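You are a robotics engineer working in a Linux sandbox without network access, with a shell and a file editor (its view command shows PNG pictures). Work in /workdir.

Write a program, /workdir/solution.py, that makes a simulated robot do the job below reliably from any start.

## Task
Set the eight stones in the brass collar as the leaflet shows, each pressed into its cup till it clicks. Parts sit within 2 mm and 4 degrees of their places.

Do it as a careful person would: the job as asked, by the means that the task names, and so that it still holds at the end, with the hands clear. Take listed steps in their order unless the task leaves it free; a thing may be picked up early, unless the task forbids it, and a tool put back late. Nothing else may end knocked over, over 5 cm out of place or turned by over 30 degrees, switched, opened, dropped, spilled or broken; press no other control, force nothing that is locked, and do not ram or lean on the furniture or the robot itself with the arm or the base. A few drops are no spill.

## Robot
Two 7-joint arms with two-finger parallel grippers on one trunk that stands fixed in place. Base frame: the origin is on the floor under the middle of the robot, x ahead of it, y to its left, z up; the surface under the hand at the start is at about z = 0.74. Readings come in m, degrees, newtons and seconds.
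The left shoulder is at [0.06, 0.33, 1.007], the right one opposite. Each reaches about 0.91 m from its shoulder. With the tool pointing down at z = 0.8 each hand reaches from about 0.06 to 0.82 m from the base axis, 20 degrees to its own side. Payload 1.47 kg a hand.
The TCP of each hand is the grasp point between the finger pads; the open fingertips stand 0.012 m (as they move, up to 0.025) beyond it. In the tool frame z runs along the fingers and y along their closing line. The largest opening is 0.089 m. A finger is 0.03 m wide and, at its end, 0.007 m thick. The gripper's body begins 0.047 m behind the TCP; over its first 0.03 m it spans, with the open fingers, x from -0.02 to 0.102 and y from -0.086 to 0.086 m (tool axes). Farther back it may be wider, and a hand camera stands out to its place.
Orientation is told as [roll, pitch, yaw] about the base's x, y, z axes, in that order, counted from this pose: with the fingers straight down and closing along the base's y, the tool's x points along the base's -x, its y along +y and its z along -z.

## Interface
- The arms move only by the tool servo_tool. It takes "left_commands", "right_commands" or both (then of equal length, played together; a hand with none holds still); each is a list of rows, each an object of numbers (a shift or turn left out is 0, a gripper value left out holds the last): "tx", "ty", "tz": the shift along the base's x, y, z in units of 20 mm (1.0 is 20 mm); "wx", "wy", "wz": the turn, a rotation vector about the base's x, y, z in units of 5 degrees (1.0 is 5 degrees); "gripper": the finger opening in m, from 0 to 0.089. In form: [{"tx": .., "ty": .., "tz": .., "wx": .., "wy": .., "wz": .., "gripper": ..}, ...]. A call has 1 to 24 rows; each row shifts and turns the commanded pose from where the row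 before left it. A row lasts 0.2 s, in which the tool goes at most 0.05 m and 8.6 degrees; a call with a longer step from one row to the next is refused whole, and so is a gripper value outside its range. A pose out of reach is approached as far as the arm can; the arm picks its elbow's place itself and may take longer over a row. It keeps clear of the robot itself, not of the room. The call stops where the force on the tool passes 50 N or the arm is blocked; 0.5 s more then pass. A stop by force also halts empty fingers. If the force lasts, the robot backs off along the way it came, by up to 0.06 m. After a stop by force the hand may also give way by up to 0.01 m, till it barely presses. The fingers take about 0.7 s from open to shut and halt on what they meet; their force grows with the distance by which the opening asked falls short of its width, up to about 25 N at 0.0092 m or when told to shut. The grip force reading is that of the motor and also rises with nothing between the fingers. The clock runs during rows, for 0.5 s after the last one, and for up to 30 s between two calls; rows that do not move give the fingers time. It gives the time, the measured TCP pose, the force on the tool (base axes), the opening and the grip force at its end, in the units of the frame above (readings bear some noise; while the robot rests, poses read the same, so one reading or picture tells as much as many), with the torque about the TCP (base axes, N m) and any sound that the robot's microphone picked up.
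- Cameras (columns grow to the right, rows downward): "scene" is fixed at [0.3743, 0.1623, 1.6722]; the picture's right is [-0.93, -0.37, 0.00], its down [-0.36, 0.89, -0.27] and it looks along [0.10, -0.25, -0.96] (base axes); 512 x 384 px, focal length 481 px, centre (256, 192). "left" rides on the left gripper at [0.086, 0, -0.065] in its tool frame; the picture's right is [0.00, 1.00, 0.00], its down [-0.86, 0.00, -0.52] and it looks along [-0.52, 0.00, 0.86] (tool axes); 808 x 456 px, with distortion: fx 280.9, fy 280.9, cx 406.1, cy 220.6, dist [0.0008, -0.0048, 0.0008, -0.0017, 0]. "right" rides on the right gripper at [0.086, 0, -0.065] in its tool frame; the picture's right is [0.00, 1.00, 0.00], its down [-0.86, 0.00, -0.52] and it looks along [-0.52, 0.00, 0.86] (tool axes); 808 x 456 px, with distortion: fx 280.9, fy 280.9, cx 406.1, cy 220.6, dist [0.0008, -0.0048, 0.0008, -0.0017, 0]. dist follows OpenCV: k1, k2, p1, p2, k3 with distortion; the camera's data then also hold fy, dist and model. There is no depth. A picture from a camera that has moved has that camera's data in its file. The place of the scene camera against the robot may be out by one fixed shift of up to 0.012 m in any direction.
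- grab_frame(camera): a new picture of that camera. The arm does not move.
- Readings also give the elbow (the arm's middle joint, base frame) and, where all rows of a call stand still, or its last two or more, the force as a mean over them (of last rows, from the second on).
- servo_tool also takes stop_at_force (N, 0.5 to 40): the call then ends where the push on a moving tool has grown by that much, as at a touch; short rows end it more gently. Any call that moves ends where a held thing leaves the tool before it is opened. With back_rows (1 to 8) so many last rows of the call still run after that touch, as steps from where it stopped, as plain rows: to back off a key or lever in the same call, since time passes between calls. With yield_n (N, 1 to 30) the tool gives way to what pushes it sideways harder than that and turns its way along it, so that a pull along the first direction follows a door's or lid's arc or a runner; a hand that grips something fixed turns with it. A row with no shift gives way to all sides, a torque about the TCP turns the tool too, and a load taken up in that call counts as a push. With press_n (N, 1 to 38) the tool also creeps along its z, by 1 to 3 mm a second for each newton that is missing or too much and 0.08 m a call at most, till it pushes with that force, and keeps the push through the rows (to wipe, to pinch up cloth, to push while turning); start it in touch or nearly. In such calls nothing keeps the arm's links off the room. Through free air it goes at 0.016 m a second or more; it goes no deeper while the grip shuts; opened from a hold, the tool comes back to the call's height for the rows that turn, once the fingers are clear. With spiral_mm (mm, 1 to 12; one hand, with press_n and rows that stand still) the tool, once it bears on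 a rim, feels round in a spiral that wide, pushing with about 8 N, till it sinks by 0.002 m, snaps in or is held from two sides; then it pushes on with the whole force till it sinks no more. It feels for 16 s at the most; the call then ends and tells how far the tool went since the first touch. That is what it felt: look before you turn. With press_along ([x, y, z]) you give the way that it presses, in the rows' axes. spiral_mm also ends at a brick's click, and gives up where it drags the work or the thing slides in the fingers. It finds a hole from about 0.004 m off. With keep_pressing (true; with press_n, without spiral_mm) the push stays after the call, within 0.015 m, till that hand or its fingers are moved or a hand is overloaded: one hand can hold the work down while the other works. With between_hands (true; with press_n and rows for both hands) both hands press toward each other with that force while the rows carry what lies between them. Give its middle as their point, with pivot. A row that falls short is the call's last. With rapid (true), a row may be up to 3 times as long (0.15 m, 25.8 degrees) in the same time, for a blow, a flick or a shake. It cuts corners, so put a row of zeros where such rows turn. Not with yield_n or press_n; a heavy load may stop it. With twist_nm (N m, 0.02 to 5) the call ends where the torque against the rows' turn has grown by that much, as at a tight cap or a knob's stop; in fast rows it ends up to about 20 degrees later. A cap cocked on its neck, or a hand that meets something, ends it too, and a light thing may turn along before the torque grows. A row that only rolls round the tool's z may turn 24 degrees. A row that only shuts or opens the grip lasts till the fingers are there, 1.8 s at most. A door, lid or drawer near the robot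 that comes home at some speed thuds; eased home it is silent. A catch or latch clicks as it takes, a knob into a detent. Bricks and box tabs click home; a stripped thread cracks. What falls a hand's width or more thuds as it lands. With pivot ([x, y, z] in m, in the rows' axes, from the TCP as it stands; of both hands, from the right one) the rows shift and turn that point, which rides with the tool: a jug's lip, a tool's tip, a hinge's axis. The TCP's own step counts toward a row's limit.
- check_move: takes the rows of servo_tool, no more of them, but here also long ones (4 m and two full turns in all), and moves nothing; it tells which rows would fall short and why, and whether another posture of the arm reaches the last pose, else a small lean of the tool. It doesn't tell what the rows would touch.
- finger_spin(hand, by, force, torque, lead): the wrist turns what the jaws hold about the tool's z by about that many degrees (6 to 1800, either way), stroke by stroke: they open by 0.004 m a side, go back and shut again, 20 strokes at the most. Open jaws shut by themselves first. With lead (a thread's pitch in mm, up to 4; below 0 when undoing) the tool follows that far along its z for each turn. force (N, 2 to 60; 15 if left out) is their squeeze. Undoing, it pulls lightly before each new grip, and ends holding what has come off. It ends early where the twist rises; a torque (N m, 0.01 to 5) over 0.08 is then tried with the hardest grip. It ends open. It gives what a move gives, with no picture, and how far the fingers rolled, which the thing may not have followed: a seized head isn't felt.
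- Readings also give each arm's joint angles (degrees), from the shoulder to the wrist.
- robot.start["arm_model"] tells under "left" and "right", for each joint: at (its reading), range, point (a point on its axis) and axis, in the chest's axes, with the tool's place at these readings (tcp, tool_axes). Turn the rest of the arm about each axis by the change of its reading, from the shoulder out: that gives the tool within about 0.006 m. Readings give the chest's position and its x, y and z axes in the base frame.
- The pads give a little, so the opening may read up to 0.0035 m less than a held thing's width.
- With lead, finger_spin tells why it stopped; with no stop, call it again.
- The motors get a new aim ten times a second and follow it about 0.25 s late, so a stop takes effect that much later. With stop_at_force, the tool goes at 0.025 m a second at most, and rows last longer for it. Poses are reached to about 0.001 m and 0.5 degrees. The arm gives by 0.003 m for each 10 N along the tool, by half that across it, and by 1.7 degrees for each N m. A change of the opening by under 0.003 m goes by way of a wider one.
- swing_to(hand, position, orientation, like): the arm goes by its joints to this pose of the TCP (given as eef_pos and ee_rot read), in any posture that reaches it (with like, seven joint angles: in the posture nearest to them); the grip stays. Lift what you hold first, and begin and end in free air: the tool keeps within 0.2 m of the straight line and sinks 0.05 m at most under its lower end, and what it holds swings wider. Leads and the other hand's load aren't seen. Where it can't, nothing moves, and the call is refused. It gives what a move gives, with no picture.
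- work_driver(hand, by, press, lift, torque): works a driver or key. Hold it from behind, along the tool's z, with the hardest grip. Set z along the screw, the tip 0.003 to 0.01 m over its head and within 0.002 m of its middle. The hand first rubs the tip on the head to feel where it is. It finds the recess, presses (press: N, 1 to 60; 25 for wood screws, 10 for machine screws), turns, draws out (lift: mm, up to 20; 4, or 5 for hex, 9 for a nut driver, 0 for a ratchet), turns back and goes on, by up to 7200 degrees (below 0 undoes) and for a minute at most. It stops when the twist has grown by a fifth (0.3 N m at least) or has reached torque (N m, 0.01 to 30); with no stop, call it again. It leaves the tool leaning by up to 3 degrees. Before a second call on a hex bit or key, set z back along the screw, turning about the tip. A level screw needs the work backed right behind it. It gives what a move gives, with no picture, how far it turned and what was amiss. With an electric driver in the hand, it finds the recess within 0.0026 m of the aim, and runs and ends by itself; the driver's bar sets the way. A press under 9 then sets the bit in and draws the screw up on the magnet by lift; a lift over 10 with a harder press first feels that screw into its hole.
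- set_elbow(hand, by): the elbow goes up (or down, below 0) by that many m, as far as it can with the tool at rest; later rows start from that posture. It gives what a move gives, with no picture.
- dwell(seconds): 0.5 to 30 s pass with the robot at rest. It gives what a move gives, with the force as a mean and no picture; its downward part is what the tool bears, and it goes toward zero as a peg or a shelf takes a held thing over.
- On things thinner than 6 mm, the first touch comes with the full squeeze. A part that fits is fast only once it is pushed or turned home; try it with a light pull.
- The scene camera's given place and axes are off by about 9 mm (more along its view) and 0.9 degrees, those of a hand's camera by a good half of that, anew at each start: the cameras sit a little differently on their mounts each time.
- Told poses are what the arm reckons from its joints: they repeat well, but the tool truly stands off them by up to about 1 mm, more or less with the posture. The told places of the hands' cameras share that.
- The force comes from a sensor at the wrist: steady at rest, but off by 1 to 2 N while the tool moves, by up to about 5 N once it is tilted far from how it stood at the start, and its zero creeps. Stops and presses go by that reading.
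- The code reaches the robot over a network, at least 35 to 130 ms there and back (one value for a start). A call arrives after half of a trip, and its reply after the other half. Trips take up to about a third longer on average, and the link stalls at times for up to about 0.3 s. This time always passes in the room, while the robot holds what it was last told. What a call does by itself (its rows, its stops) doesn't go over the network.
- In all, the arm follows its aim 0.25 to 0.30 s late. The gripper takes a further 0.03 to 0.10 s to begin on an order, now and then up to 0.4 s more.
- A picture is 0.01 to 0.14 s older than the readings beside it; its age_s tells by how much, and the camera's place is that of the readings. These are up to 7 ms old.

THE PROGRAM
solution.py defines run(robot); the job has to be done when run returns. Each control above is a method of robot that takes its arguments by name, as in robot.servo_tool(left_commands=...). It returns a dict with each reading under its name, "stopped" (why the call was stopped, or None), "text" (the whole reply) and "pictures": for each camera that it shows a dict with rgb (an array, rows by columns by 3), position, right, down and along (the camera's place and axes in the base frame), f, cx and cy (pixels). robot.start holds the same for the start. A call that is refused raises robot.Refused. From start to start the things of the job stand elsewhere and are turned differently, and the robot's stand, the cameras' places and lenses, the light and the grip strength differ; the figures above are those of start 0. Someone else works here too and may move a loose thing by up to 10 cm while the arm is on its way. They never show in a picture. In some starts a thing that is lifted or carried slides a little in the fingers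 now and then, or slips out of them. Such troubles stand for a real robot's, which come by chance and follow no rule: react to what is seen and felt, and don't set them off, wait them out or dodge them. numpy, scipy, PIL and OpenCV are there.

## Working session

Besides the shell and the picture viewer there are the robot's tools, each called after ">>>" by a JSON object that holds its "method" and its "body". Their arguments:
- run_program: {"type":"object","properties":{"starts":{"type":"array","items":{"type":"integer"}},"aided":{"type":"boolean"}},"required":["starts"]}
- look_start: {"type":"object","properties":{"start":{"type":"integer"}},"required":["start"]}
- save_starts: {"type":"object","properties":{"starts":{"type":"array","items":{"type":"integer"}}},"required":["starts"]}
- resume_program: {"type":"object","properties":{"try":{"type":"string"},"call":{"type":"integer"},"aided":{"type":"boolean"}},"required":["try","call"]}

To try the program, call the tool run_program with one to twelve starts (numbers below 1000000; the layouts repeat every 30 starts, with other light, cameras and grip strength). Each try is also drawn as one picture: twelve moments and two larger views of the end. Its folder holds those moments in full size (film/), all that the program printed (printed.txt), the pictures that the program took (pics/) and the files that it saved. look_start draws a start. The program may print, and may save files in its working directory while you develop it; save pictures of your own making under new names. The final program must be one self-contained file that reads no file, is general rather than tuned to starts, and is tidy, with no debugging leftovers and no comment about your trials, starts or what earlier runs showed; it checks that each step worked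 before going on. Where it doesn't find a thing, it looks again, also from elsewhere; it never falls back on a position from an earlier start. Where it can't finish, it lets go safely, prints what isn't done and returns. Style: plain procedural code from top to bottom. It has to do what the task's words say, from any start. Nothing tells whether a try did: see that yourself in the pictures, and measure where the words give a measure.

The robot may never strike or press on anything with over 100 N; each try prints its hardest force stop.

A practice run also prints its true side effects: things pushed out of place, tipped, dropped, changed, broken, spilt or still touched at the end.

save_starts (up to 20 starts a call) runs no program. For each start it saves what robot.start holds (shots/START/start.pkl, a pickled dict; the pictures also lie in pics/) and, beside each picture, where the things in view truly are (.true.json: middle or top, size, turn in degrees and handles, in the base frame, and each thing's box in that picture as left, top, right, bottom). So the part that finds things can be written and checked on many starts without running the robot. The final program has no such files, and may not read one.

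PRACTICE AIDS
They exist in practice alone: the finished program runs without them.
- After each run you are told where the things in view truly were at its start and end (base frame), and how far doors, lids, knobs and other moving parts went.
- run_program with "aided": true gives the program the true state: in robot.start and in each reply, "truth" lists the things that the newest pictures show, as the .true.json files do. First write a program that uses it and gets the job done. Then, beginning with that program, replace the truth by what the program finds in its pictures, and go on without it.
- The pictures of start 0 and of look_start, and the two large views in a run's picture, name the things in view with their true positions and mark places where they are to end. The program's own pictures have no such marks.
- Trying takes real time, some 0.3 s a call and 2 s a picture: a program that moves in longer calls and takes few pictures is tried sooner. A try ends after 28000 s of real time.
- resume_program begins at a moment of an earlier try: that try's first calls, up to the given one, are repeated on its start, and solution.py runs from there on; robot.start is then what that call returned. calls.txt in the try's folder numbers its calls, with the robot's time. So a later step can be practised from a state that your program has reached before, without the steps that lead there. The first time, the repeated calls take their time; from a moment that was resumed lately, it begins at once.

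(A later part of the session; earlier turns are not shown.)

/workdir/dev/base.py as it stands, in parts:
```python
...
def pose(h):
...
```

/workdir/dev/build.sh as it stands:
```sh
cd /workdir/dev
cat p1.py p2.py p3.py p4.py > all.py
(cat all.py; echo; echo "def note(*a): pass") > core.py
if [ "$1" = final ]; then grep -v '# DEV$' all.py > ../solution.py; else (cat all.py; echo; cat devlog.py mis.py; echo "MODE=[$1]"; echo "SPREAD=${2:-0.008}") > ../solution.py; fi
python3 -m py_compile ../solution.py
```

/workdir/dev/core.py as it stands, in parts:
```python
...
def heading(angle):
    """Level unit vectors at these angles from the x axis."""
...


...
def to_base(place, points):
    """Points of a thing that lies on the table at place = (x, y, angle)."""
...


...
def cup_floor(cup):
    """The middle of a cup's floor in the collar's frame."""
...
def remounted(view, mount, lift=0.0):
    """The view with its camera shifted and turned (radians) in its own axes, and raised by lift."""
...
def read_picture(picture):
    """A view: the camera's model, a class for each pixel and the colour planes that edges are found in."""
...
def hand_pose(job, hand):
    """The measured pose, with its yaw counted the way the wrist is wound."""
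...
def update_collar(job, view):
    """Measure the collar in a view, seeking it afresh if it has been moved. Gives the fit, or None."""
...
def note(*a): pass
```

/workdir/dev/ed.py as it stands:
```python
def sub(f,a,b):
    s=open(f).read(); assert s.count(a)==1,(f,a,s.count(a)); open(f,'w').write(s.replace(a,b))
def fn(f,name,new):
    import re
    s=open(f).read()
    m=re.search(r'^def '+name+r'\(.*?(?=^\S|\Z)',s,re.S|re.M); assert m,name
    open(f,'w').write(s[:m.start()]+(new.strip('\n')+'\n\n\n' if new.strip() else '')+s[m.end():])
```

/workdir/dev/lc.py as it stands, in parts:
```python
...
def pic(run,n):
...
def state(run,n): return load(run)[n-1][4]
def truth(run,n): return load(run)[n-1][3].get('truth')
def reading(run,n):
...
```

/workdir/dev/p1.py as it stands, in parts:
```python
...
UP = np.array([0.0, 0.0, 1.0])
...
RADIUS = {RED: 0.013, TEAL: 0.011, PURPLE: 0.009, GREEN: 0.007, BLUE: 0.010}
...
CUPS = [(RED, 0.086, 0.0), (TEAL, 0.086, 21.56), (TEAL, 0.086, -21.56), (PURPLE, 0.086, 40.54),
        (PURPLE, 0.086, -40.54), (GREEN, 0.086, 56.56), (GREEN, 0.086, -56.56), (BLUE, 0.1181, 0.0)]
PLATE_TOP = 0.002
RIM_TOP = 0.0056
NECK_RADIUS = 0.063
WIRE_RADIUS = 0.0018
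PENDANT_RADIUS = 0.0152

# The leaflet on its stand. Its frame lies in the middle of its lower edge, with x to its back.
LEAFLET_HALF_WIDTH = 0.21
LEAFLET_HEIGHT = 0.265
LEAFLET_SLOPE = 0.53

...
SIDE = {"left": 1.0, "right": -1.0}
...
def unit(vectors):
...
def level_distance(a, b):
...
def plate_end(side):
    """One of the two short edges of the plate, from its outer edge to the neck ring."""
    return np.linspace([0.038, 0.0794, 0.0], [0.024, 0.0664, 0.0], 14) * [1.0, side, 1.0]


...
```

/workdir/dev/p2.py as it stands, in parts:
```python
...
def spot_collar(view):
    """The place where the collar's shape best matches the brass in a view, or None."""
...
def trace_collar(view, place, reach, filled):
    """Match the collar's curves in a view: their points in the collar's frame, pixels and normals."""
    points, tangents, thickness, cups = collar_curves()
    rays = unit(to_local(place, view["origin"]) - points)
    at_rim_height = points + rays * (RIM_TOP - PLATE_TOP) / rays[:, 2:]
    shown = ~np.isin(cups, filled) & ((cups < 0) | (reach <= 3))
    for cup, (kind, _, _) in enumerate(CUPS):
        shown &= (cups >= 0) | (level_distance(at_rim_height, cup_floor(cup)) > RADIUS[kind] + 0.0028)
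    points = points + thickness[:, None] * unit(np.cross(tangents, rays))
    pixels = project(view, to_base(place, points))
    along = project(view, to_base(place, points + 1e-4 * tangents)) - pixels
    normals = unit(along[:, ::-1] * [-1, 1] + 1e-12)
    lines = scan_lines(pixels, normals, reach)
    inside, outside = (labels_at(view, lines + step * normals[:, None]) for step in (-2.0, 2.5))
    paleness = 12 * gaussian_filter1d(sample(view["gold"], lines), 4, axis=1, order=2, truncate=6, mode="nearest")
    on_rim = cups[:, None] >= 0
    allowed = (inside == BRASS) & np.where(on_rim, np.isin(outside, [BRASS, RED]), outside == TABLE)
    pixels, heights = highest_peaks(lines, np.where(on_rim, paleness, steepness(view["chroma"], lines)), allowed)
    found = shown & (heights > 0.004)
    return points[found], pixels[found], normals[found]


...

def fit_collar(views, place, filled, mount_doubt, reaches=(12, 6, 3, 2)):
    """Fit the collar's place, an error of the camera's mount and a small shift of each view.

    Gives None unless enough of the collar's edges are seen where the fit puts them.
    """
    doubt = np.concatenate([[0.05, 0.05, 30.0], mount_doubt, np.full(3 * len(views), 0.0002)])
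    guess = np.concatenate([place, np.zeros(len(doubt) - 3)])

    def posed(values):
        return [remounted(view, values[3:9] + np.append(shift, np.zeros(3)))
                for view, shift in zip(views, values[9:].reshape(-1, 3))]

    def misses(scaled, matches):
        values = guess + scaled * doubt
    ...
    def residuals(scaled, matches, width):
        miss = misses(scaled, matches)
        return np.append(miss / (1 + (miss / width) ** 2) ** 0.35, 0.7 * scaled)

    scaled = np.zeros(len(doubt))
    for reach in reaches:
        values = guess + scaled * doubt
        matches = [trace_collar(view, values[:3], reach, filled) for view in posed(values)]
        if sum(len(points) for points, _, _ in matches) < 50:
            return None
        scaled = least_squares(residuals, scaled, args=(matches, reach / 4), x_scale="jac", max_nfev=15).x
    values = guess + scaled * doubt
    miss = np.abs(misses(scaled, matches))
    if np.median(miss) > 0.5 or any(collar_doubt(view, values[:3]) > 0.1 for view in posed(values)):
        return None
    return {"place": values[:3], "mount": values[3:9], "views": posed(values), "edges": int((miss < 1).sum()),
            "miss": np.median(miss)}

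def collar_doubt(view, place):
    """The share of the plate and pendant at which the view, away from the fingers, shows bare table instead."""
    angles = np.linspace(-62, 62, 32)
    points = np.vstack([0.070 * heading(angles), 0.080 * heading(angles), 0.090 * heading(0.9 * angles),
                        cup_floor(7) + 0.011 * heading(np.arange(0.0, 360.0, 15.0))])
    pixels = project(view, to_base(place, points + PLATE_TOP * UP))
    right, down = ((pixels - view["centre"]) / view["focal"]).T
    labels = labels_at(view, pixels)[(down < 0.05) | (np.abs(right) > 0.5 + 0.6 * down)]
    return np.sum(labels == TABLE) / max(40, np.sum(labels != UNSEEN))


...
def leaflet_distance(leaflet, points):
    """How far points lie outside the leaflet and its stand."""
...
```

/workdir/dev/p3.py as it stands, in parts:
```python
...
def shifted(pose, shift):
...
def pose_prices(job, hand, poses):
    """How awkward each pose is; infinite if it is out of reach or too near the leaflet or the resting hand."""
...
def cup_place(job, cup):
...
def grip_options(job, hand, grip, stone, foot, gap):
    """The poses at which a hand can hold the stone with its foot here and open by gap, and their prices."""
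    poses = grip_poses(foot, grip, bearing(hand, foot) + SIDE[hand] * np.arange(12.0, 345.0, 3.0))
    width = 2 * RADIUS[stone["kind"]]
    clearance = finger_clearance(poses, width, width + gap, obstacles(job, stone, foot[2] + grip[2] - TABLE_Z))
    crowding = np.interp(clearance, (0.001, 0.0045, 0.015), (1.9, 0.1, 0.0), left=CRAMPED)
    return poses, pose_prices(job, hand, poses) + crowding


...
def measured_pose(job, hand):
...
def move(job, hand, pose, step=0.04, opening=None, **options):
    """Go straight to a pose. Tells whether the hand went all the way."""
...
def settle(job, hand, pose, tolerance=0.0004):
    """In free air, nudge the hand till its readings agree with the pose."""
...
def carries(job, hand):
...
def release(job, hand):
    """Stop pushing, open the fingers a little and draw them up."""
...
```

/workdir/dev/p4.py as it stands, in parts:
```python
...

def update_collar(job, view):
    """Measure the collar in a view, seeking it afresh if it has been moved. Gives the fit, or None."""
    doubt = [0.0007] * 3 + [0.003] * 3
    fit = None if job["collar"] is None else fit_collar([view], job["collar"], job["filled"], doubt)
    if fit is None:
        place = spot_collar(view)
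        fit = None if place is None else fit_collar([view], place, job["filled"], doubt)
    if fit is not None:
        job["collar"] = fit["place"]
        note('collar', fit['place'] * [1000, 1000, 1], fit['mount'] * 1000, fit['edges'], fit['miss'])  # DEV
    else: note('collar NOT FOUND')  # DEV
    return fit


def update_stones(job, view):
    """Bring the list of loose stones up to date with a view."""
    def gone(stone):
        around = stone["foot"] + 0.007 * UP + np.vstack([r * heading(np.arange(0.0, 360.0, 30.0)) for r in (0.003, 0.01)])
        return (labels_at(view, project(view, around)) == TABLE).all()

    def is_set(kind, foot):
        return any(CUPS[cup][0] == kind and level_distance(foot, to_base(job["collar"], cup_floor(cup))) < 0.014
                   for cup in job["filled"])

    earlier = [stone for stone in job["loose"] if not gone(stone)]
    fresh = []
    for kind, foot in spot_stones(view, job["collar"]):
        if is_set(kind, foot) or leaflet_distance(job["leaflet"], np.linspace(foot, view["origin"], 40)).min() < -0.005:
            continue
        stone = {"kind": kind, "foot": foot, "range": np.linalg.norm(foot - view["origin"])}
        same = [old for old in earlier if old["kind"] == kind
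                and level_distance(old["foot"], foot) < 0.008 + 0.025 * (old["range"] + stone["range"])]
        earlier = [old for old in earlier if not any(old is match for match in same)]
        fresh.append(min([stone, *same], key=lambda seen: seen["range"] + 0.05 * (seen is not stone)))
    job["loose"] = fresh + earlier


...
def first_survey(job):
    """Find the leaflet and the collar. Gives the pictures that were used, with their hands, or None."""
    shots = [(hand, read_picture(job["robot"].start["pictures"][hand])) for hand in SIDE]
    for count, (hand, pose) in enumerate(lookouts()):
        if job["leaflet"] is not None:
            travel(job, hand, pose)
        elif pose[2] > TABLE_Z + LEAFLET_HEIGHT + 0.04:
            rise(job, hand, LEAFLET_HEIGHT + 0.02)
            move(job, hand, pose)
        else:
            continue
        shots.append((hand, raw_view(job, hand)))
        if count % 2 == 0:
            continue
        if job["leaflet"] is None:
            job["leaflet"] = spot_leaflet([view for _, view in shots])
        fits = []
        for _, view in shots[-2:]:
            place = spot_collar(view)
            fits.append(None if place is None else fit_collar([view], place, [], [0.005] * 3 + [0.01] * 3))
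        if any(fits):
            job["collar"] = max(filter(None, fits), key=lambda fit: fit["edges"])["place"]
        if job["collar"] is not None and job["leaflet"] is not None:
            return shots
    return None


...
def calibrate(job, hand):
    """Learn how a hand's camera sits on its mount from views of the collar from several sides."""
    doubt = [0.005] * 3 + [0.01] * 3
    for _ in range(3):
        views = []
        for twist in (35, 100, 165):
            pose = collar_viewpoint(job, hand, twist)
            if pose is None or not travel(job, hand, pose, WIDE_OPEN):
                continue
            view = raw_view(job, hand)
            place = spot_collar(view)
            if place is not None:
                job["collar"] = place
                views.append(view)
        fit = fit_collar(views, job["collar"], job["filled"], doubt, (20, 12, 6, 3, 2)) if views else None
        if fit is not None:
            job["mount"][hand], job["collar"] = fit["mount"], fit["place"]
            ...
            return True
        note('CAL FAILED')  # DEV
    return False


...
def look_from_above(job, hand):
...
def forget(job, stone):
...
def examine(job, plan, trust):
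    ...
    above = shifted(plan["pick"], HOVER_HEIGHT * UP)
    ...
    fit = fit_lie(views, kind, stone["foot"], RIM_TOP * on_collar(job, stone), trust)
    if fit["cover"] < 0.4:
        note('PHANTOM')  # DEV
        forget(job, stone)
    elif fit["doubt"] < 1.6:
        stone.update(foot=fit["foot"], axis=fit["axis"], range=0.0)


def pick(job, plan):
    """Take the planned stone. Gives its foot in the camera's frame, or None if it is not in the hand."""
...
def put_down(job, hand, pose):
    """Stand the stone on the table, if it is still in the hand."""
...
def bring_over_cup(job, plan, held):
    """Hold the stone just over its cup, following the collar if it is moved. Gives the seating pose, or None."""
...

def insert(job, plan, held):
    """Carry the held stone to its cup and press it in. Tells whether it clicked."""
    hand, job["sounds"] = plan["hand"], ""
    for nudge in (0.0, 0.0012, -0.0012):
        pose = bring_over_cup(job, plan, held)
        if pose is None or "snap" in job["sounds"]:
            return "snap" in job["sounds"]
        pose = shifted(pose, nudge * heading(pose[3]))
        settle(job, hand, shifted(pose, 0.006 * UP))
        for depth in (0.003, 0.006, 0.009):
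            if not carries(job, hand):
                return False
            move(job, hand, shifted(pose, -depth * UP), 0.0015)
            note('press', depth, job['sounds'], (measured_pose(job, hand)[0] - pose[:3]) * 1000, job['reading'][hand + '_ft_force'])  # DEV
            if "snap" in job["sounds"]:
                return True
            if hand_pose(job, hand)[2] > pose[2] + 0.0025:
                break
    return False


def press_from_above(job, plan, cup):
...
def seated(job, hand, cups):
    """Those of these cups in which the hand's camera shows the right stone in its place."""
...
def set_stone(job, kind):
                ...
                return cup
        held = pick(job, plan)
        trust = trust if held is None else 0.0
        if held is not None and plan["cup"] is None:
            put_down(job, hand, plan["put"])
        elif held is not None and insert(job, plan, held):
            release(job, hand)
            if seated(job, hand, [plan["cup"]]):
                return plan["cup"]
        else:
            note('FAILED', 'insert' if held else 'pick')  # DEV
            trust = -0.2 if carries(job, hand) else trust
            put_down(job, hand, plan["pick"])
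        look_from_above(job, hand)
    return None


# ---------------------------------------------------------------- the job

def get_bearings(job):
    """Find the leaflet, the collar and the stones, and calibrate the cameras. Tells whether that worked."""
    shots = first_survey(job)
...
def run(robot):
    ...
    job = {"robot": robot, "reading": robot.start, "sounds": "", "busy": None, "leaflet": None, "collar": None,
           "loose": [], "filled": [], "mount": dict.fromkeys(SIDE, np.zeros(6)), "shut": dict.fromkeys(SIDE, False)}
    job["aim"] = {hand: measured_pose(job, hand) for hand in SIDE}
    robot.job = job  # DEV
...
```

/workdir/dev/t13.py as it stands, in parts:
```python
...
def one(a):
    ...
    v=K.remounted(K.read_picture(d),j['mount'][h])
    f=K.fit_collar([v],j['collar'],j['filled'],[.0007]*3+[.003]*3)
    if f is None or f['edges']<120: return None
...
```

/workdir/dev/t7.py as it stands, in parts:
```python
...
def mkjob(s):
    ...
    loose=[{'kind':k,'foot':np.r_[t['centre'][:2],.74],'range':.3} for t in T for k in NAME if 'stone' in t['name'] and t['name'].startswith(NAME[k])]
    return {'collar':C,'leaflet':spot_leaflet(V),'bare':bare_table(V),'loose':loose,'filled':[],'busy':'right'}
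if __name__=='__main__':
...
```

```bash
cd /workdir/dev && python3 - <<'E'
from ed import *
sub('p2.py',"""    points = points + thickness[:, None] * unit(np.cross(tangents, rays))
""","""    outward = unit(np.cross(tangents, rays))
    side_wall_shows = (cups < 0) & (thickness == 0) & (outward[:, 2] < 0)
    points = points + thickness[:, None] * outward - PLATE_WALL * np.outer(side_wall_shows, UP)
""")
sub('p1.py',"PLATE_TOP = 0.002\n","PLATE_TOP = 0.002\nPLATE_WALL = 0.0018\n")
sub('p1.py',"[0.038, 0.0794, 0.0], [0.024, 0.0664, 0.0]","[0.0378, 0.0797, 0.0], [0.0238, 0.0667, 0.0]")
E
sh build.sh; python3 t13.py 2>&1 | grep -E '^[0-9]'
```

```text
248
212 [-3, -1, -0.6, -0.3, 0, 0.3, 0.6, 1, 3]
0  -0.60(  16)  -0.30( 444)  -0.13(1851)  -0.12(1845)  -0.12(1075)  -0.19( 751)  -0.29(1058)  -0.24(1093)
1  -0.83( 375)  -0.22( 273)  -0.16( 364)  -0.12( 740)  -0.19( 621)  -0.52(  76)    nan(   0)    nan(   0)
2  -1.16( 226)  -0.39( 264)  -0.00( 318)  -0.12( 657)  -0.22( 955)  -0.36( 422)  -0.24( 247)    nan(   0)
3  -0.00( 212)   0.12( 486)   0.27( 361)   0.37( 294)   0.36( 155)   0.00( 280)   0.21( 449)    nan(   0)
4  -0.26( 688)   0.07( 483)   0.18( 140)   0.11( 303)  -0.10( 172)   0.00(  42)   0.25( 210)    nan(   0)
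5    nan(   0)  -0.18( 223)  -0.00( 821)  -0.00(1012)  -0.00( 808)  -0.28( 342)  -0.26( 325)  -0.26( 174)
10  -0.36(  74)  -0.00(  38)  -0.15(  41)   0.00(  60)   0.00(  88)  -0.15( 124)  -0.30(  52)   0.00(  56)
11  -0.27(  95)  -0.30(  98)  -0.00( 237)   0.00( 302)  -0.00( 304)  -0.00( 213)  -0.23(  97)   0.00( 130)
13  -0.41( 100)  -0.50( 275)  -0.00( 418)   0.00( 439)   0.00( 447)  -0.00( 347)  -0.00( 224)   0.00( 141)
15  -0.47(  68)  -0.34( 340)   0.00( 407)  -0.00( 404)  -0.00( 421)   0.00( 445)   0.00( 346)   0.00( 117)
16  -0.85(  31)  -0.00( 186)  -0.00( 261)  -0.00( 312)  -0.00( 304)  -0.15( 260)  -0.24( 244)   0.00( 270)
17  -0.61(  77)  -0.46( 118)  -0.27( 361)   0.00( 721)   0.00( 575)   0.00( 258)  -0.21( 247)  -0.26( 240)
```

```bash
cd /workdir/dev && grep -n "PLATE_WALL" p*.py && sed -i 's/^PLATE_WALL = 0.0018/PLATE_WALL = 0.0015/' p1.py && sh build.sh && python3 t13.py 2>&1 | grep -E '^[0-9]'; cat > t14.py <<'E'
from lc import *
import core as K, cv2,sys,re,pickle
from multiprocessing import Pool
def one(a):
    R,n,cup=a
    h,d=pic(R,n); j=dict(state(R,n))
    v=K.remounted(K.read_picture(d),j['mount'][h])
    t=[t for t in truth(R,n) or [] if 'collar' in t['name']]
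    if not t: return None
    t=t[0];C=np.r_[(t['centre']-.034*K.heading(t['yaw']-90))[:2],t['yaw']-90]
    rd=reading(R,n);pose=K.hand_pose({'reading':rd},h)
    rel=(pose[3]-C[2]+180)%360-180
    f=K.update_collar(j,v)
    if f is None: return (R[8:],n,cup,rel,pose[2],0,np.full(2,np.nan))
    return (R[8:],n,cup,rel,pose[2],f['edges'],(K.to_base(f['place'],K.cup_floor(cup))-K.to_base(C,K.cup_floor(cup)))[:2]*1000)
if __name__=='__main__':
    jobs=[]
    for R in sorted(sum([glob.glob('../runs/'+a) for a in sys.argv[1:]],[])):
        L=open(R+'/notes.txt').read().split('\n');cup=None
        for l in L:
            m=re.match(r'(\d+) PLAN \w+ \w+ (\w+)',l)
            if m: cup=m[2]
            m=re.match(r'(\d+) collar',l)
            if m and cup not in(None,'None'):
                n=int(m[1]);rd=reading(R,n)
                if max(rd['left_finger_force'],rd['right_finger_force'])>8 and n<700: jobs.append((R,n,int(cup)))
    with Pool(2) as p: r=[x for x in p.map(one,jobs) if x]
    print(len(r))
    for x in sorted(r,key=lambda x:x[5])[:28]: print(x[0],x[1],'cup',x[2],f'rel {x[3]:.0f} z {x[4]:.3f} edges',x[5],x[6])
    E=np.array([x[6] for x in r]);print(np.nanmean(E,0),np.nanstd(E,0))
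E
python3 t14.py '00[789]_*' '010_*'
```

```text
p1.py:29:PLATE_WALL = 0.0018
p2.py:139:    points = points + thickness[:, None] * outward - PLATE_WALL * np.outer(side_wall_shows, UP)
248
213 [-3, -1, -0.6, -0.3, 0, 0.3, 0.6, 1, 3]
0  -0.60(  18)  -0.29( 452)  -0.13(1849)  -0.12(1847)  -0.00(1068)  -0.17( 751)  -0.19(1058)   0.00(1095)
1  -0.53( 375)  -0.20( 275)  -0.15( 361)  -0.11( 743)  -0.13( 629)  -0.38(  84)   0.00(   4)    nan(   0)
2  -1.12( 226)  -0.22( 264)  -0.00( 318)  -0.11( 660)  -0.18( 960)  -0.22( 433)  -0.00( 258)    nan(   0)
3  -0.00( 217)   0.14( 486)   0.27( 360)   0.27( 294)   0.36( 160)   0.00( 280)   0.41( 449)    nan(   0)
4  -0.23( 690)   0.07( 481)   0.18( 140)   0.17( 294)  -0.10( 184)   0.16(  42)   0.50( 210)    nan(   0)
5    nan(   0)  -0.00( 221)   0.00( 824)   0.00(1020)  -0.00( 812)  -0.20( 357)  -0.23( 327)   0.00( 173)
10  -0.36(  76)   0.00(  38)  -0.15(  41)   0.00(  60)   0.00(  88)  -0.15( 124)  -0.30(  52)  -0.00(  56)
11  -0.26(  95)  -0.30(  99)  -0.00( 238)   0.00( 302)  -0.00( 303)  -0.00( 213)  -0.23(  97)  -0.20( 130)
13  -0.25(  98)  -0.49( 271)  -0.00( 419)   0.00( 440)   0.00( 447)  -0.00( 346)  -0.16( 224)   0.00( 141)
15  -0.24(  68)  -0.28( 336)   0.00( 406)   0.00( 404)  -0.00( 422)  -0.00( 445)   0.00( 345)   0.00( 116)
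16  -0.85(  32)  -0.00( 186)  -0.00( 259)  -0.00( 313)  -0.00( 305)  -0.15( 259)  -0.24( 245)  -0.00( 271)
17  -0.44(  80)  -0.47( 124)  -0.26( 361)   0.00( 727)   0.00( 580)  -0.00( 263)  -0.25( 250)  -0.35( 238)
121
010_start4 524 cup 5 rel -67 z 0.779 edges 0 [nan nan]
010_start4 559 cup 5 rel -66 z 0.779 edges 0 [nan nan]
010_start4 607 cup 5 rel -67 z 0.779 edges 0 [nan nan]
010_start4 645 cup 5 rel -67 z 0.780 edges 0 [nan nan]
010_start4 681 cup 5 rel -66 z 0.782 edges 0 [nan nan]
010_start4 556 cup 5 rel -66 z 0.800 edges 82 [-0.736  1.201]
010_start4 678 cup 5 rel -67 z 0.801 edges 83 [-0.661  0.947]
010_start4 521 cup 5 rel -67 z 0.800 edges 84 [-0.831  0.874]
010_start4 604 cup 5 rel -67 z 0.801 edges 85 [-0.855  0.942]
010_start4 642 cup 5 rel -67 z 0.801 edges 86 [-0.752  0.994]
010_start5 523 cup 7 rel -173 z 0.781 edges 91 [ 0.021 -0.914]
007_start0 264 cup 7 rel -8 z 0.779 edges 100 [-1.016 -1.383]
010_start4 490 cup 6 rel -126 z 0.779 edges 101 [-0.259  0.667]
010_start4 452 cup 3 rel -87 z 0.779 edges 119 [-0.237  0.659]
010_start5 520 cup 7 rel -173 z 0.801 edges 123 [-0.029 -1.15 ]
010_start5 442 cup 6 rel -144 z 0.780 edges 125 [-0.152 -0.422]
007_start0 238 cup 6 rel 17 z 0.779 edges 127 [-0.746 -2.398]
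010_start5 484 cup 5 rel 134 z 0.780 edges 128 [ 1.165 -0.402]
007_start0 262 cup 7 rel -8 z 0.800 edges 130 [-0.771 -1.317]
007_start0 211 cup 5 rel -23 z 0.779 edges 137 [-2.38  -1.933]
007_start0 236 cup 6 rel 17 z 0.800 edges 140 [-1.021 -2.439]
010_start5 289 cup 2 rel 90 z 0.780 edges 142 [ 0.012 -0.871]
010_start5 375 cup 4 rel -122 z 0.780 edges 144 [ 0.082 -0.288]
010_start5 481 cup 5 rel 134 z 0.801 edges 144 [ 1.086 -0.599]
010_start4 487 cup 6 rel -126 z 0.800 edges 145 [-0.222  0.512]
010_start4 449 cup 3 rel -87 z 0.800 edges 149 [-0.343  0.685]
008_start17 131 cup 4 rel -120 z 0.779 edges 150 [-1.341  0.904]
010_start5 439 cup 6 rel -144 z 0.800 edges 156 [-0.365 -0.327]
[-0.314  0.055] [1.046 1.517]
```

```bash
cd /workdir/dev && python3 - <<'E'
from ed import *
sub('p1.py',"""PENDANT_RADIUS = 0.0152
""","""PENDANT_RADIUS = 0.0152

# How far a guess may be off: of the collar's place (x, y, angle), and of a camera's mount (shift, turn in radians).
ROUGH_PLACE, KNOWN_PLACE = [0.05, 0.05, 30.0], [0.003, 0.003, 0.3]
ROUGH_MOUNT, KNOWN_MOUNT = [0.005] * 3 + [0.01] * 3, [0.0007] * 3 + [0.003] * 3
""")
sub('p2.py',"def fit_collar(views, place, filled, mount_doubt, reaches=(12, 6, 3, 2)):","def fit_collar(views, place, filled, leeway, reaches=(12, 6, 3, 2)):")
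sub('p2.py',"doubt = np.concatenate([[0.05, 0.05, 30.0], mount_doubt, np.full(3 * len(views), 0.0002)])","""if place is None:
        return None
    doubt = np.append(leeway, np.full(3 * len(views), 0.0002))""")
sub('p2.py',"for points, _, _ in matches) < 50:","for points, _, _ in matches) < 32:")
fn('p4.py','update_collar','''
def update_collar(job, view):
    """Measure the collar in a view, seeking it afresh if it has been moved. Gives the fit, or None."""
    fit = fit_collar([view], job["collar"], job["filled"], KNOWN_PLACE + KNOWN_MOUNT)
    if fit is None or level_distance(fit["place"], job["collar"]) > 0.003:
        fit = best_fit([fit, fit_collar([view], spot_collar(view), job["filled"], ROUGH_PLACE + KNOWN_MOUNT)])
    if fit is not None:
        job["collar"] = fit["place"]
        note('collar', fit['place'] * [1000, 1000, 1], fit['mount'] * 1000, fit['edges'], fit['miss'])  # DEV
    else: note('collar NOT FOUND')  # DEV
    return fit
''')
sub('p2.py','''def collar_doubt(view, place):''','''def best_fit(fits):
    """Of these fits of the collar, the one that has the most edges to show for itself, or None."""
    return max((fit for fit in fits if fit is not None and fit["edges"] >= 50), key=lambda fit: fit["edges"], default=None)


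def collar_doubt(view, place):''')
sub('p4.py','''        fits = []
        for _, view in shots[-2:]:
            place = spot_collar(view)
            fits.append(None if place is None else fit_collar([view], place, [], [0.005] * 3 + [0.01] * 3))
        if any(fits):
            job["collar"] = max(filter(None, fits), key=lambda fit: fit["edges"])["place"]
''','''        fit = best_fit(fit_collar([view], spot_collar(view), [], ROUGH_PLACE + ROUGH_MOUNT) for _, view in shots[-2:])
        if fit is not None:
            job["collar"] = fit["place"]
''')
sub('p4.py','''    doubt = [0.005] * 3 + [0.01] * 3
    for _ in range(3):''','''    for _ in range(3):''')
sub('p4.py','''job["filled"], doubt, (20, 12, 6, 3, 2)) if views else None''','''job["filled"], ROUGH_PLACE + ROUGH_MOUNT, (20, 12, 6, 3, 2))''')
sub('p4.py','''    def is_set(kind, foot):
        return any(CUPS[cup][0] == kind and level_distance(foot, to_base(job["collar"], cup_floor(cup))) < 0.014
                   for cup in job["filled"])

''','')
sub('p4.py','''        if is_set(kind, foot) or leaflet_distance(job["leaflet"], np.linspace(foot, view["origin"], 40)).min() < -0.005:
''','''        printed = leaflet_distance(job["leaflet"], np.linspace(foot, view["origin"], 40)).min() < -0.005
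        if printed or is_set(job, kind, foot, unit(foot - view["origin"])):
''')
sub('p4.py','''def update_stones(job, view):''','''def is_set(job, kind, foot, sight=UP):
    """Whether what is seen at foot, along this line of sight, is a stone that already sits in its cup."""
    return any(np.linalg.norm(np.cross(cup_place(job, cup) - foot, sight))
               < RADIUS[CUPS[cup][0]] + 0.004 * (CUPS[cup][0] == kind) for cup in job["filled"])


def update_stones(job, view):''')
sub('p4.py','''    if fit["cover"] < 0.4:
        note('PHANTOM')  # DEV
        forget(job, stone)
    elif fit["doubt"] < 1.6:
        stone.update(foot=fit["foot"], axis=fit["axis"], range=0.0)
''','''    if fit["cover"] < 0.4 or is_set(job, kind, fit["foot"]):
        note('PHANTOM')  # DEV
        forget(job, stone)
    elif fit["doubt"] < 1.6 or stone.get("examined"):
        stone.update(foot=fit["foot"], axis=fit["axis"], range=0.0)
    stone["examined"] = True
''')
sub('p3.py','''    return poses, pose_prices(job, hand, poses) + crowding
''','''    failures = sum((level_distance(poses, pose) < 0.02) & (np.abs(poses[:, 3] - pose[3]) < 20)
                   for pose in job["failed"][hand])
    return poses, pose_prices(job, hand, poses) + crowding + 0.7 * failures
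''')
fn('p4.py','insert','''
def insert(job, plan, held):
    """Carry the held stone to its cup and press it in. Gives "clicked", "jammed" or "missed"."""
    hand, job["sounds"] = plan["hand"], ""
    for nudge in (0.0, 0.0012, -0.0012):
        pose = bring_over_cup(job, plan, held)
        if pose is None or "snap" in job["sounds"]:
            return "clicked" if "snap" in job["sounds"] else "missed"
        pose = shifted(pose, nudge * heading(pose[3]))
        settle(job, hand, shifted(pose, 0.006 * UP))
        for depth in (0.003, 0.006, 0.009):
            if not carries(job, hand):
                return "missed"
            move(job, hand, shifted(pose, -depth * UP), 0.0015)
            note('press', depth, job['sounds'], (measured_pose(job, hand)[0] - pose[:3]) * 1000, job['reading'][hand + '_ft_force'])  # DEV
            if "snap" in job["sounds"]:
                return "clicked"
            if hand_pose(job, hand)[2] > pose[2] + 0.0025:
                break
    return "jammed"
''')
sub('p4.py','''        held = pick(job, plan)
        trust = trust if held is None else 0.0
        if held is not None and plan["cup"] is None:
            put_down(job, hand, plan["put"])
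        elif held is not None and insert(job, plan, held):
            release(job, hand)
            if seated(job, hand, [plan["cup"]]):
                return plan["cup"]
        else:
            note('FAILED', 'insert' if held else 'pick')  # DEV
            trust = -0.2 if carries(job, hand) else trust
            put_down(job, hand, plan["pick"])
        look_from_above(job, hand)
''','''        held = pick(job, plan)
        if held is None:
            note('FAILED pick')  # DEV
            job["failed"][hand].append(plan["pick"])
        elif plan["cup"] is None:
            put_down(job, hand, plan["put"])
            trust = 0.0
        else:
            outcome = insert(job, plan, held)
            if outcome == "clicked":
                release(job, hand)
                if seated(job, hand, [plan["cup"]]):
                    return plan["cup"]
            elif carries(job, hand):
                job["failed"][hand].append(plan["put"])
                put_down(job, hand, plan["pick"])
            note('FAILED insert', outcome)  # DEV
            trust = -0.2 if outcome == "jammed" else 0.0
        look_from_above(job, hand)
''')
sub('p4.py','''"shut": dict.fromkeys(SIDE, False)}
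''','''"shut": dict.fromkeys(SIDE, False),
           "failed": {hand: [] for hand in SIDE}}
''')
sub('t7.py',"'busy':'right'}","'busy':'right','failed':{'left':[],'right':[]}}")
E
sed -i 's/\[.0007\]\*3+\[.003\]\*3/K.KNOWN_PLACE+K.KNOWN_MOUNT/' t12.py t13.py
sh build.sh; python3 t14.py '00[789]_*' '010_*' | (head -16; tail -1)
```

```text
121
010_start4 607 cup 5 rel -67 z 0.779 edges 38 [-0.151  0.517]
010_start4 524 cup 5 rel -67 z 0.779 edges 39 [0.447 0.219]
010_start4 681 cup 5 rel -66 z 0.782 edges 40 [-0.055  0.303]
010_start4 645 cup 5 rel -67 z 0.780 edges 41 [-0.241  0.492]
010_start4 559 cup 5 rel -66 z 0.779 edges 43 [-0.439  0.329]
010_start4 556 cup 5 rel -66 z 0.800 edges 82 [-0.767  1.032]
010_start4 678 cup 5 rel -67 z 0.801 edges 83 [-0.744  0.834]
010_start4 521 cup 5 rel -67 z 0.800 edges 84 [-0.797  0.828]
010_start4 604 cup 5 rel -67 z 0.801 edges 85 [-0.882  0.753]
010_start4 642 cup 5 rel -67 z 0.801 edges 87 [-0.79   0.858]
010_start5 523 cup 7 rel -173 z 0.781 edges 91 [-0.048 -0.898]
007_start0 264 cup 7 rel -8 z 0.779 edges 100 [-1.01  -1.413]
010_start4 490 cup 6 rel -126 z 0.779 edges 101 [-0.237  0.673]
010_start4 452 cup 3 rel -87 z 0.779 edges 119 [-0.294  0.641]
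010_start5 442 cup 6 rel -144 z 0.780 edges 124 [-0.338 -0.667]
```

>>> {"method": "run_program", "body": {"starts": [1,17,23,7,2,9], "aided": true}}

```text
start 1: the program ran to its end; ended at 523 s after 424 calls; force stops 0; side effects: none; picture: runs/011_start1/film.png
truly, at the start (base frame, m): brass collar middle [0.618, 0.08, 0.743], turned 87.0 degrees; red carnelian stone middle [0.731, -0.061, 0.748], turned 89.0 degrees; teal turquoise stone middle [0.78, 0.223, 0.747], turned 3.0 degrees; teal turquoise stone middle [0.527, -0.106, 0.747], turned 24.0 degrees; purple amethyst stone middle [0.731, -0.291, 0.747], turned -18.0 degrees; purple amethyst stone middle [0.538, 0.239, 0.747], turned -13.0 degrees; green malachite stone middle [0.463, 0.11, 0.746], turned -167.0 degrees; green malachite stone middle [0.532, -0.151, 0.746], turned 154.0 degrees; blue lapis stone middle [0.647, 0.239, 0.747], turned -115.0 degrees
truly, at the end (base frame, m): brass collar middle [0.619, 0.08, 0.743], turned 87.0 degrees; red carnelian stone middle [0.671, 0.077, 0.75], turned 73.0 degrees; teal turquoise stone middle [0.667, 0.108, 0.749], turned -75.0 degrees; teal turquoise stone middle [0.663, 0.045, 0.749], turned 27.0 degrees; purple amethyst stone middle [0.653, 0.134, 0.749], turned 85.0 degrees; purple amethyst stone middle [0.647, 0.022, 0.749], turned -17.0 degrees; green malachite stone middle [0.628, 0.007, 0.749], turned -168.0 degrees; green malachite stone middle [0.636, 0.15, 0.749], turned 57.0 degrees; blue lapis stone middle [0.703, 0.075, 0.749], turned -170.0 degrees
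All eight stones have clicked into their cups.

start 17: the program ran to its end; ended at 564 s after 447 calls; force stops 0; side effects: none; picture: runs/011_start17/film.png
truly, at the start (base frame, m): brass collar middle [0.651, -0.003, 0.743], turned 77.0 degrees; red carnelian stone middle [0.612, -0.205, 0.748], turned -47.0 degrees; teal turquoise stone middle [0.572, -0.139, 0.747], turned 136.0 degrees; teal turquoise stone middle [0.696, -0.28, 0.747], turned 121.0 degrees; purple amethyst stone middle [0.545, -0.26, 0.747], turned -5.0 degrees; purple amethyst stone middle [0.592, 0.147, 0.747], turned -60.0 degrees; green malachite stone middle [0.689, 0.127, 0.746], turned -148.0 degrees; green malachite stone middle [0.811, 0.064, 0.746], turned -37.0 degrees; blue lapis stone middle [0.602, 0.225, 0.747], turned 5.0 degrees
truly, at the end (base frame, m): brass collar middle [0.65, -0.004, 0.743], turned 77.0 degrees; red carnelian stone middle [0.7, -0.015, 0.75], turned -133.0 degrees; teal turquoise stone middle [0.702, 0.017, 0.749], turned 63.0 degrees; teal turquoise stone middle [0.687, -0.045, 0.749], turned 84.0 degrees; purple amethyst stone middle [0.668, -0.065, 0.749], turned -73.0 degrees; purple amethyst stone middle [0.693, 0.044, 0.749], turned -6.0 degrees; green malachite stone middle [0.679, 0.063, 0.749], turned -103.0 degrees; green malachite stone middle [0.646, -0.076, 0.749], turned -131.0 degrees; blue lapis stone middle [0.732, -0.023, 0.749], turned -47.0 degrees
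All eight stones have clicked into their cups.

start 23: the program ran to its end; ended at 609 s after 500 calls; force stops 0; side effects: none; picture: runs/011_start23/film.png
truly, at the start (base frame, m): brass collar middle [0.662, 0.092, 0.743], turned 180.0 degrees; red carnelian stone middle [0.562, -0.157, 0.748], turned 154.0 degrees; teal turquoise stone middle [0.614, -0.147, 0.747], turned 43.0 degrees; teal turquoise stone middle [0.765, -0.331, 0.747], turned 102.0 degrees; purple amethyst stone middle [0.676, -0.163, 0.747], turned -32.0 degrees; purple amethyst stone middle [0.814, 0.168, 0.747], turned 178.0 degrees; green malachite stone middle [0.479, 0.047, 0.746], turned -101.0 degrees; green malachite stone middle [0.68, -0.334, 0.746], turned 32.0 degrees; blue lapis stone middle [0.566, 0.232, 0.747], turned -136.0 degrees
truly, at the end (base frame, m): brass collar middle [0.664, 0.091, 0.743], turned 180.0 degrees; red carnelian stone middle [0.664, 0.143, 0.75], turned 127.0 degrees; teal turquoise stone middle [0.632, 0.137, 0.749], turned 35.0 degrees; teal turquoise stone middle [0.696, 0.137, 0.749], turned -134.0 degrees; purple amethyst stone middle [0.608, 0.123, 0.749], turned -103.0 degrees; purple amethyst stone middle [0.72, 0.122, 0.749], turned 172.0 degrees; green malachite stone middle [0.592, 0.105, 0.749], turned -90.0 degrees; green malachite stone middle [0.736, 0.104, 0.749], turned 163.0 degrees; blue lapis stone middle [0.664, 0.175, 0.749], turned -116.0 degrees
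All eight stones have clicked into their cups.

start 7: the program ran to its end; ended at 393 s after 357 calls; force stops 0; side effects: none; picture: runs/011_start7/film.png
truly, at the start (base frame, m): brass collar middle [0.612, -0.065, 0.743], turned 178.0 degrees; red carnelian stone middle [0.72, -0.329, 0.748], turned 132.0 degrees; teal turquoise stone middle [0.414, 0.058, 0.747], turned -133.0 degrees; teal turquoise stone middle [0.433, -0.166, 0.747], turned -131.0 degrees; purple amethyst stone middle [0.52, -0.315, 0.747], turned 149.0 degrees; purple amethyst stone middle [0.404, 0.112, 0.747], turned 10.0 degrees; green malachite stone middle [0.65, 0.093, 0.746], turned 147.0 degrees; green malachite stone middle [0.487, -0.157, 0.746], turned 155.0 degrees; blue lapis stone middle [0.477, 0.053, 0.747], turned -140.0 degrees; leaflet middle [0.878, 0.003, 0.873], turned -82.0 degrees; chipped bead middle [0.55, -0.62, 0.758], turned -90.0 degrees
truly, at the end (base frame, m): brass collar middle [0.613, -0.063, 0.743], turned 178.0 degrees; red carnelian stone middle [0.615, -0.011, 0.75], turned 159.0 degrees; teal turquoise stone middle [0.583, -0.016, 0.749], turned -112.0 degrees; teal turquoise stone middle [0.646, -0.018, 0.749], turned -107.0 degrees; purple amethyst stone middle [0.67, -0.034, 0.749], turned -178.0 degrees; purple amethyst stone middle [0.558, -0.03, 0.749], turned 3.0 degrees; green malachite stone middle [0.541, -0.047, 0.749], turned 130.0 degrees; green malachite stone middle [0.685, -0.052, 0.749], turned 129.0 degrees; blue lapis stone middle [0.616, 0.021, 0.749], turned 164.0 degrees
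All eight stones have clicked into their cups.

start 2: the program ran to its end; ended at 480 s after 403 calls; force stops 0; side effects: none; picture: runs/011_start2/film.png
truly, at the start (base frame, m): brass collar middle [0.585, -0.03, 0.743], turned 175.0 degrees; red carnelian stone middle [0.422, -0.055, 0.748], turned 120.0 degrees; teal turquoise stone middle [0.577, 0.276, 0.747], turned -96.0 degrees; teal turquoise stone middle [0.416, 0.014, 0.747], turned -109.0 degrees; purple amethyst stone middle [0.73, -0.151, 0.747], turned 135.0 degrees; purple amethyst stone middle [0.551, 0.234, 0.747], turned 133.0 degrees; green malachite stone middle [0.478, 0.256, 0.746], turned -88.0 degrees; green malachite stone middle [0.528, -0.235, 0.746], turned -159.0 degrees; blue lapis stone middle [0.405, 0.131, 0.747], turned -55.0 degrees
truly, at the end (base frame, m): brass collar middle [0.586, -0.03, 0.743], turned 176.0 degrees; red carnelian stone middle [0.59, 0.021, 0.75], turned 121.0 degrees; teal turquoise stone middle [0.558, 0.017, 0.749], turned -142.0 degrees; teal turquoise stone middle [0.621, 0.013, 0.749], turned -105.0 degrees; purple amethyst stone middle [0.644, -0.003, 0.749], turned 20.0 degrees; purple amethyst stone middle [0.533, 0.004, 0.749], turned 91.0 degrees; green malachite stone middle [0.659, -0.022, 0.749], turned -27.0 degrees; green malachite stone middle [0.516, -0.013, 0.749], turned 153.0 degrees; blue lapis stone middle [0.592, 0.053, 0.749], turned -20.0 degrees
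All eight stones have clicked into their cups.

start 9: the program ran to its end; ended at 473 s after 412 calls; force stops 0; side effects: none; picture: runs/011_start9/film.png
truly, at the start (base frame, m): brass collar middle [0.62, 0.006, 0.743], turned -8.0 degrees; red carnelian stone middle [0.603, -0.167, 0.748], turned -112.0 degrees; teal turquoise stone middle [0.74, 0.399, 0.747], turned -4.0 degrees; teal turquoise stone middle [0.762, 0.029, 0.747], turned 2.0 degrees; purple amethyst stone middle [0.461, 0.054, 0.747], turned 159.0 degrees; purple amethyst stone middle [0.692, 0.268, 0.747], turned -176.0 degrees; green malachite stone middle [0.615, 0.311, 0.746], turned 170.0 degrees; green malachite stone middle [0.491, -0.159, 0.746], turned 67.0 degrees; blue lapis stone middle [0.515, 0.146, 0.747], turned -3.0 degrees
truly, at the end (base frame, m): brass collar middle [0.623, 0.007, 0.743], turned -8.0 degrees; red carnelian stone middle [0.616, -0.044, 0.75], turned -105.0 degrees; teal turquoise stone middle [0.586, -0.034, 0.749], turned 79.0 degrees; teal turquoise stone middle [0.648, -0.042, 0.749], turned 47.0 degrees; purple amethyst stone middle [0.564, -0.016, 0.749], turned 150.0 degrees; purple amethyst stone middle [0.674, -0.031, 0.749], turned 122.0 degrees; green malachite stone middle [0.55, 0.004, 0.749], turned -162.0 degrees; green malachite stone middle [0.692, -0.015, 0.749], turned -4.0 degrees; blue lapis stone middle [0.612, -0.076, 0.749], turned 22.0 degrees; chipped bead middle [0.6, -0.47, 0.758], turned -90.0 degrees
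All eight stones have clicked into their cups.
```

```bash
cd /workdir/dev && python3 rep.py 11 11 && grep -h " loose " ../runs/011_*/notes.txt | cut -c1-330; grep -h " press " ../runs/011_*/notes.txt | cut -c1-100 | awk '{print}' | head -60
```

```text
011_start1 424 elbow (0.355, 8) {'snap': 8} | 32:MISCHIEF; 412:nosnap
011_start17 447 elbow (0.3731, 385) {'snap': 8} | 34:MISCHIEF; 277:FAILED pick; 281:NOT FOUND; 282:out of reach; 285:out of reach; 288:out of reach; 288:FAILED pick; 292:NOT FOUND; 293:out of reach; 296:out of reach; 299:out of reach; 299:FAILED pick; 302:NOT FOUND; 310:FAILED pick; 315:NOT FOUND; 316:out of reach; 319:out of reach; 322:out of reach; 325:out of reach; 325:FAILED pick; 329:NOT FOUND; 409:GONE
011_start2 403 elbow (0.4078, 4) {'snap': 8} | 32:MISCHIEF; 142:nosnap; 170:left the tool; 170:FAILED insert
011_start23 500 elbow (0.374, 8) {'snap': 8} | 32:MISCHIEF; 227:GONE; 231:SEARCH; 378:nosnap
011_start7 357 elbow (0.3621, 9) {'snap': 8} | 34:MISCHIEF; 158:FAILED pick; 163:NOT FOUND; 341:nosnap; 345:NOT FOUND
011_start9 412 elbow (0.3792, 7) {'snap': 8} | 31:MISCHIEF; 90:left the tool; 90:FAILED insert; 94:NOT FOUND; 193:nosnap; 197:NOT FOUND
32 loose [[red [732.4 -59.2]] [teal [782.2 221.4]] [teal [528.2 -104.6]] [purple [731.8 -290.0]] [purple [539.0 237.8]] [green [533.3 -149.7]] [green [464.6 108.6]] [blue [648.8 237.1]]]
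34 loose [[red [613.8 -203.8]] [teal [696.0 -278.8]] [teal [573.7 -137.2]] [purple [591.3 145.7]] [purple [545.8 -258.8]] [green [688.0 126.5]] [blue [600.7 224.3]] [green [810.4 63.3]]]
32 loose [[red [419.5 -52.4]] [teal [578.6 274.7]] [teal [412.5 16.7]] [purple [728.1 -146.1]] [purple [552.3 232.9]] [green [527.9 -232.4]] [green [479.5 255.2]] [blue [406.1 131.3]]]
32 loose [[red [560.6 -156.0]] [teal [762.7 -330.1]] [teal [612.7 -146.8]] [purple [816.4 168.4]] [purple [674.5 -162.8]] [green [678.5 -332.8]] [green [477.6 47.2]] [blue [566.3 232.7]]]
34 loose [[red [717.4 -329.9]] [teal [430.4 -166.6]] [teal [412.3 58.8]] [purple [517.5 -315.9]] [purple [404.7 111.8]] [green [650.5 94.5]] [green [484.4 -158.0]] [blue [475.9 52.7]]]
31 loose [[red [604.7 -168.9]] [teal [736.8 398.0]] [purple [689.6 267.5]] [purple [463.1 52.7]] [green [613.2 309.4]] [green [491.9 -160.1]] [blue [513.8 145.1]] [teal [760.1 27.8]]]
88 press 0.003 snap [-0.193 -0.29 0.683] [-3.5 1.0 6.7]
122 press 0.003 snap [0.293 0.669 0.081] [-4.0 1.4 7.4]
192 press 0.003 snap [0.284 0.165 -0.173] [-3.0 0.8 5.6]
229 press 0.003 snap [0.108 -0.309 -0.35] [-2.3 1.6 5.6]
299 press 0.003 snap [0.303 0.105 -0.294] [-2.9 0.5 6.5]
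340 press 0.003 snap [-0.086 -0.316 1.1] [-2.5 1.2 5.4]
373 press 0.003 snap [0.202 -0.223 0.297] [-2.5 0.5 6.9]
412 press 0.003  [-0.049 0.44 -3.0] [-0.1 -0.6 0.6]
413 press 0.006 snap [-0.149 0.34 -4.8] [-0.9 -0.1 1.9]
70 press 0.003 snap [-0.049 0.452 0.26] [0.3 -0.5 3.8]
107 press 0.003 snap [0.033 0.141 0.394] [-2.3 -0.9 5.1]
145 press 0.003 snap [-0.369 0.239 -0.07] [-1.1 -0.8 3.6]
183 press 0.003 snap [0.359 0.17 0.214] [-2.7 -0.8 5.3]
222 press 0.003 snap [0.016 -0.103 -0.308] [-2.6 0.8 5.0]
257 press 0.003 snap [0.562 -0.119 0.663] [-3.2 0.8 6.8]
392 press 0.003 snap [0.01 0.47 0.508] [-3.0 -1.2 5.6]
436 press 0.003 snap [0.305 0.395 0.026] [-2.5 -1.1 4.8]
64 press 0.003 snap [-0.306 -0.134 -0.565] [-2.0 -1.3 5.5]
101 press 0.003 snap [0.067 0.707 -0.199] [-1.6 0.2 4.5]
142 press 0.003  [-0.246 -0.436 -2.2] [0.3 0.5 0.9]
143 press 0.006 snap [-0.146 -0.236 -4.8] [-1.0 1.1 3.0]
205 press 0.003 snap [0.624 -0.088 -0.099] [-2.9 1.3 5.9]
276 press 0.003 snap [0.565 0.829 -0.685] [-0.8 0.4 1.6]
312 press 0.003 snap [-0.233 0.134 0.232] [-2.7 -1.5 5.8]
353 press 0.003 snap [0.122 0.482 0.423] [-2.4 1.0 5.4]
392 press 0.003 snap [-0.394 -0.107 0.469] [-2.5 0.6 5.9]
67 press 0.003 snap [-0.119 0.034 1.0] [-2.9 1.4 6.6]
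140 press 0.003 snap [-0.055 -0.639 -0.149] [-2.8 1.5 5.5]
213 press 0.003 snap [-0.35 0.126 -0.356] [-2.6 1.5 4.9]
266 press 0.003 snap [0.296 0.034 0.3] [0. 0.5 4.0]
340 press 0.003 snap [-0.281 0.009 -0.668] [-1.7 1.7 2.9]
378 press 0.003  [-0.247 -0.356 -3.8] [0.3 1.1 0.1]
379 press 0.006 snap [0.153 -0.156 -5.9] [0. 1.3 1.1]
452 press 0.003 snap [0.135 -0.183 -0.168] [-2.6 2.4 5.4]
489 press 0.003 snap [0.255 -0.199 0.005] [-2.8 2.5 5.8]
67 press 0.003 snap [-0.329 0.173 0.228] [-2.9 -1.2 5.4]
102 press 0.003 snap [0.261 0.004 -0.231] [-2.4 -1.0 5.1]
138 press 0.003 snap [0.536 0.069 0.401] [-2.9 -1.1 5.5]
191 press 0.003 snap [-0.179 0.062 0.059] [-2.6 -0.6 4.9]
231 press 0.003 snap [0.526 -0.466 0.103] [-0.2 -0.3 4.4]
268 press 0.003 snap [0.221 -0.107 -0.022] [-2.2 1.1 5.1]
306 press 0.003 snap [0.351 0.024 0.549] [-2.9 -1.0 6.6]
341 press 0.003  [1.3 1.2 3.1] [-2.2 -0.6 8.1]
61 press 0.003 snap [-0.07 0.043 0.283] [-2.9 -1.3 5.8]
125 press 0.003 snap [0.073 -0.403 -0.223] [-2.3 1.5 4.5]
193 press 0.003  [0.071 0.826 2.7] [-4.3 -1.7 8.7]
234 press 0.003 snap [0.568 0.481 -0.492] [-3.4 -1.2 6.1]
277 press 0.003 snap [-0.13 0.087 -0.18] [-2.5 1.1 4.8]
316 press 0.003 snap [0.329 -0.437 -0.082] [-3.0 1.8 6.2]
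358 press 0.003 snap [-0.437 -0.156 0.211] [-2.8 -1.4 4.9]
401 press 0.003 snap [-0.429 0.337 0.322] [-1.8 1.3 5.6]
```

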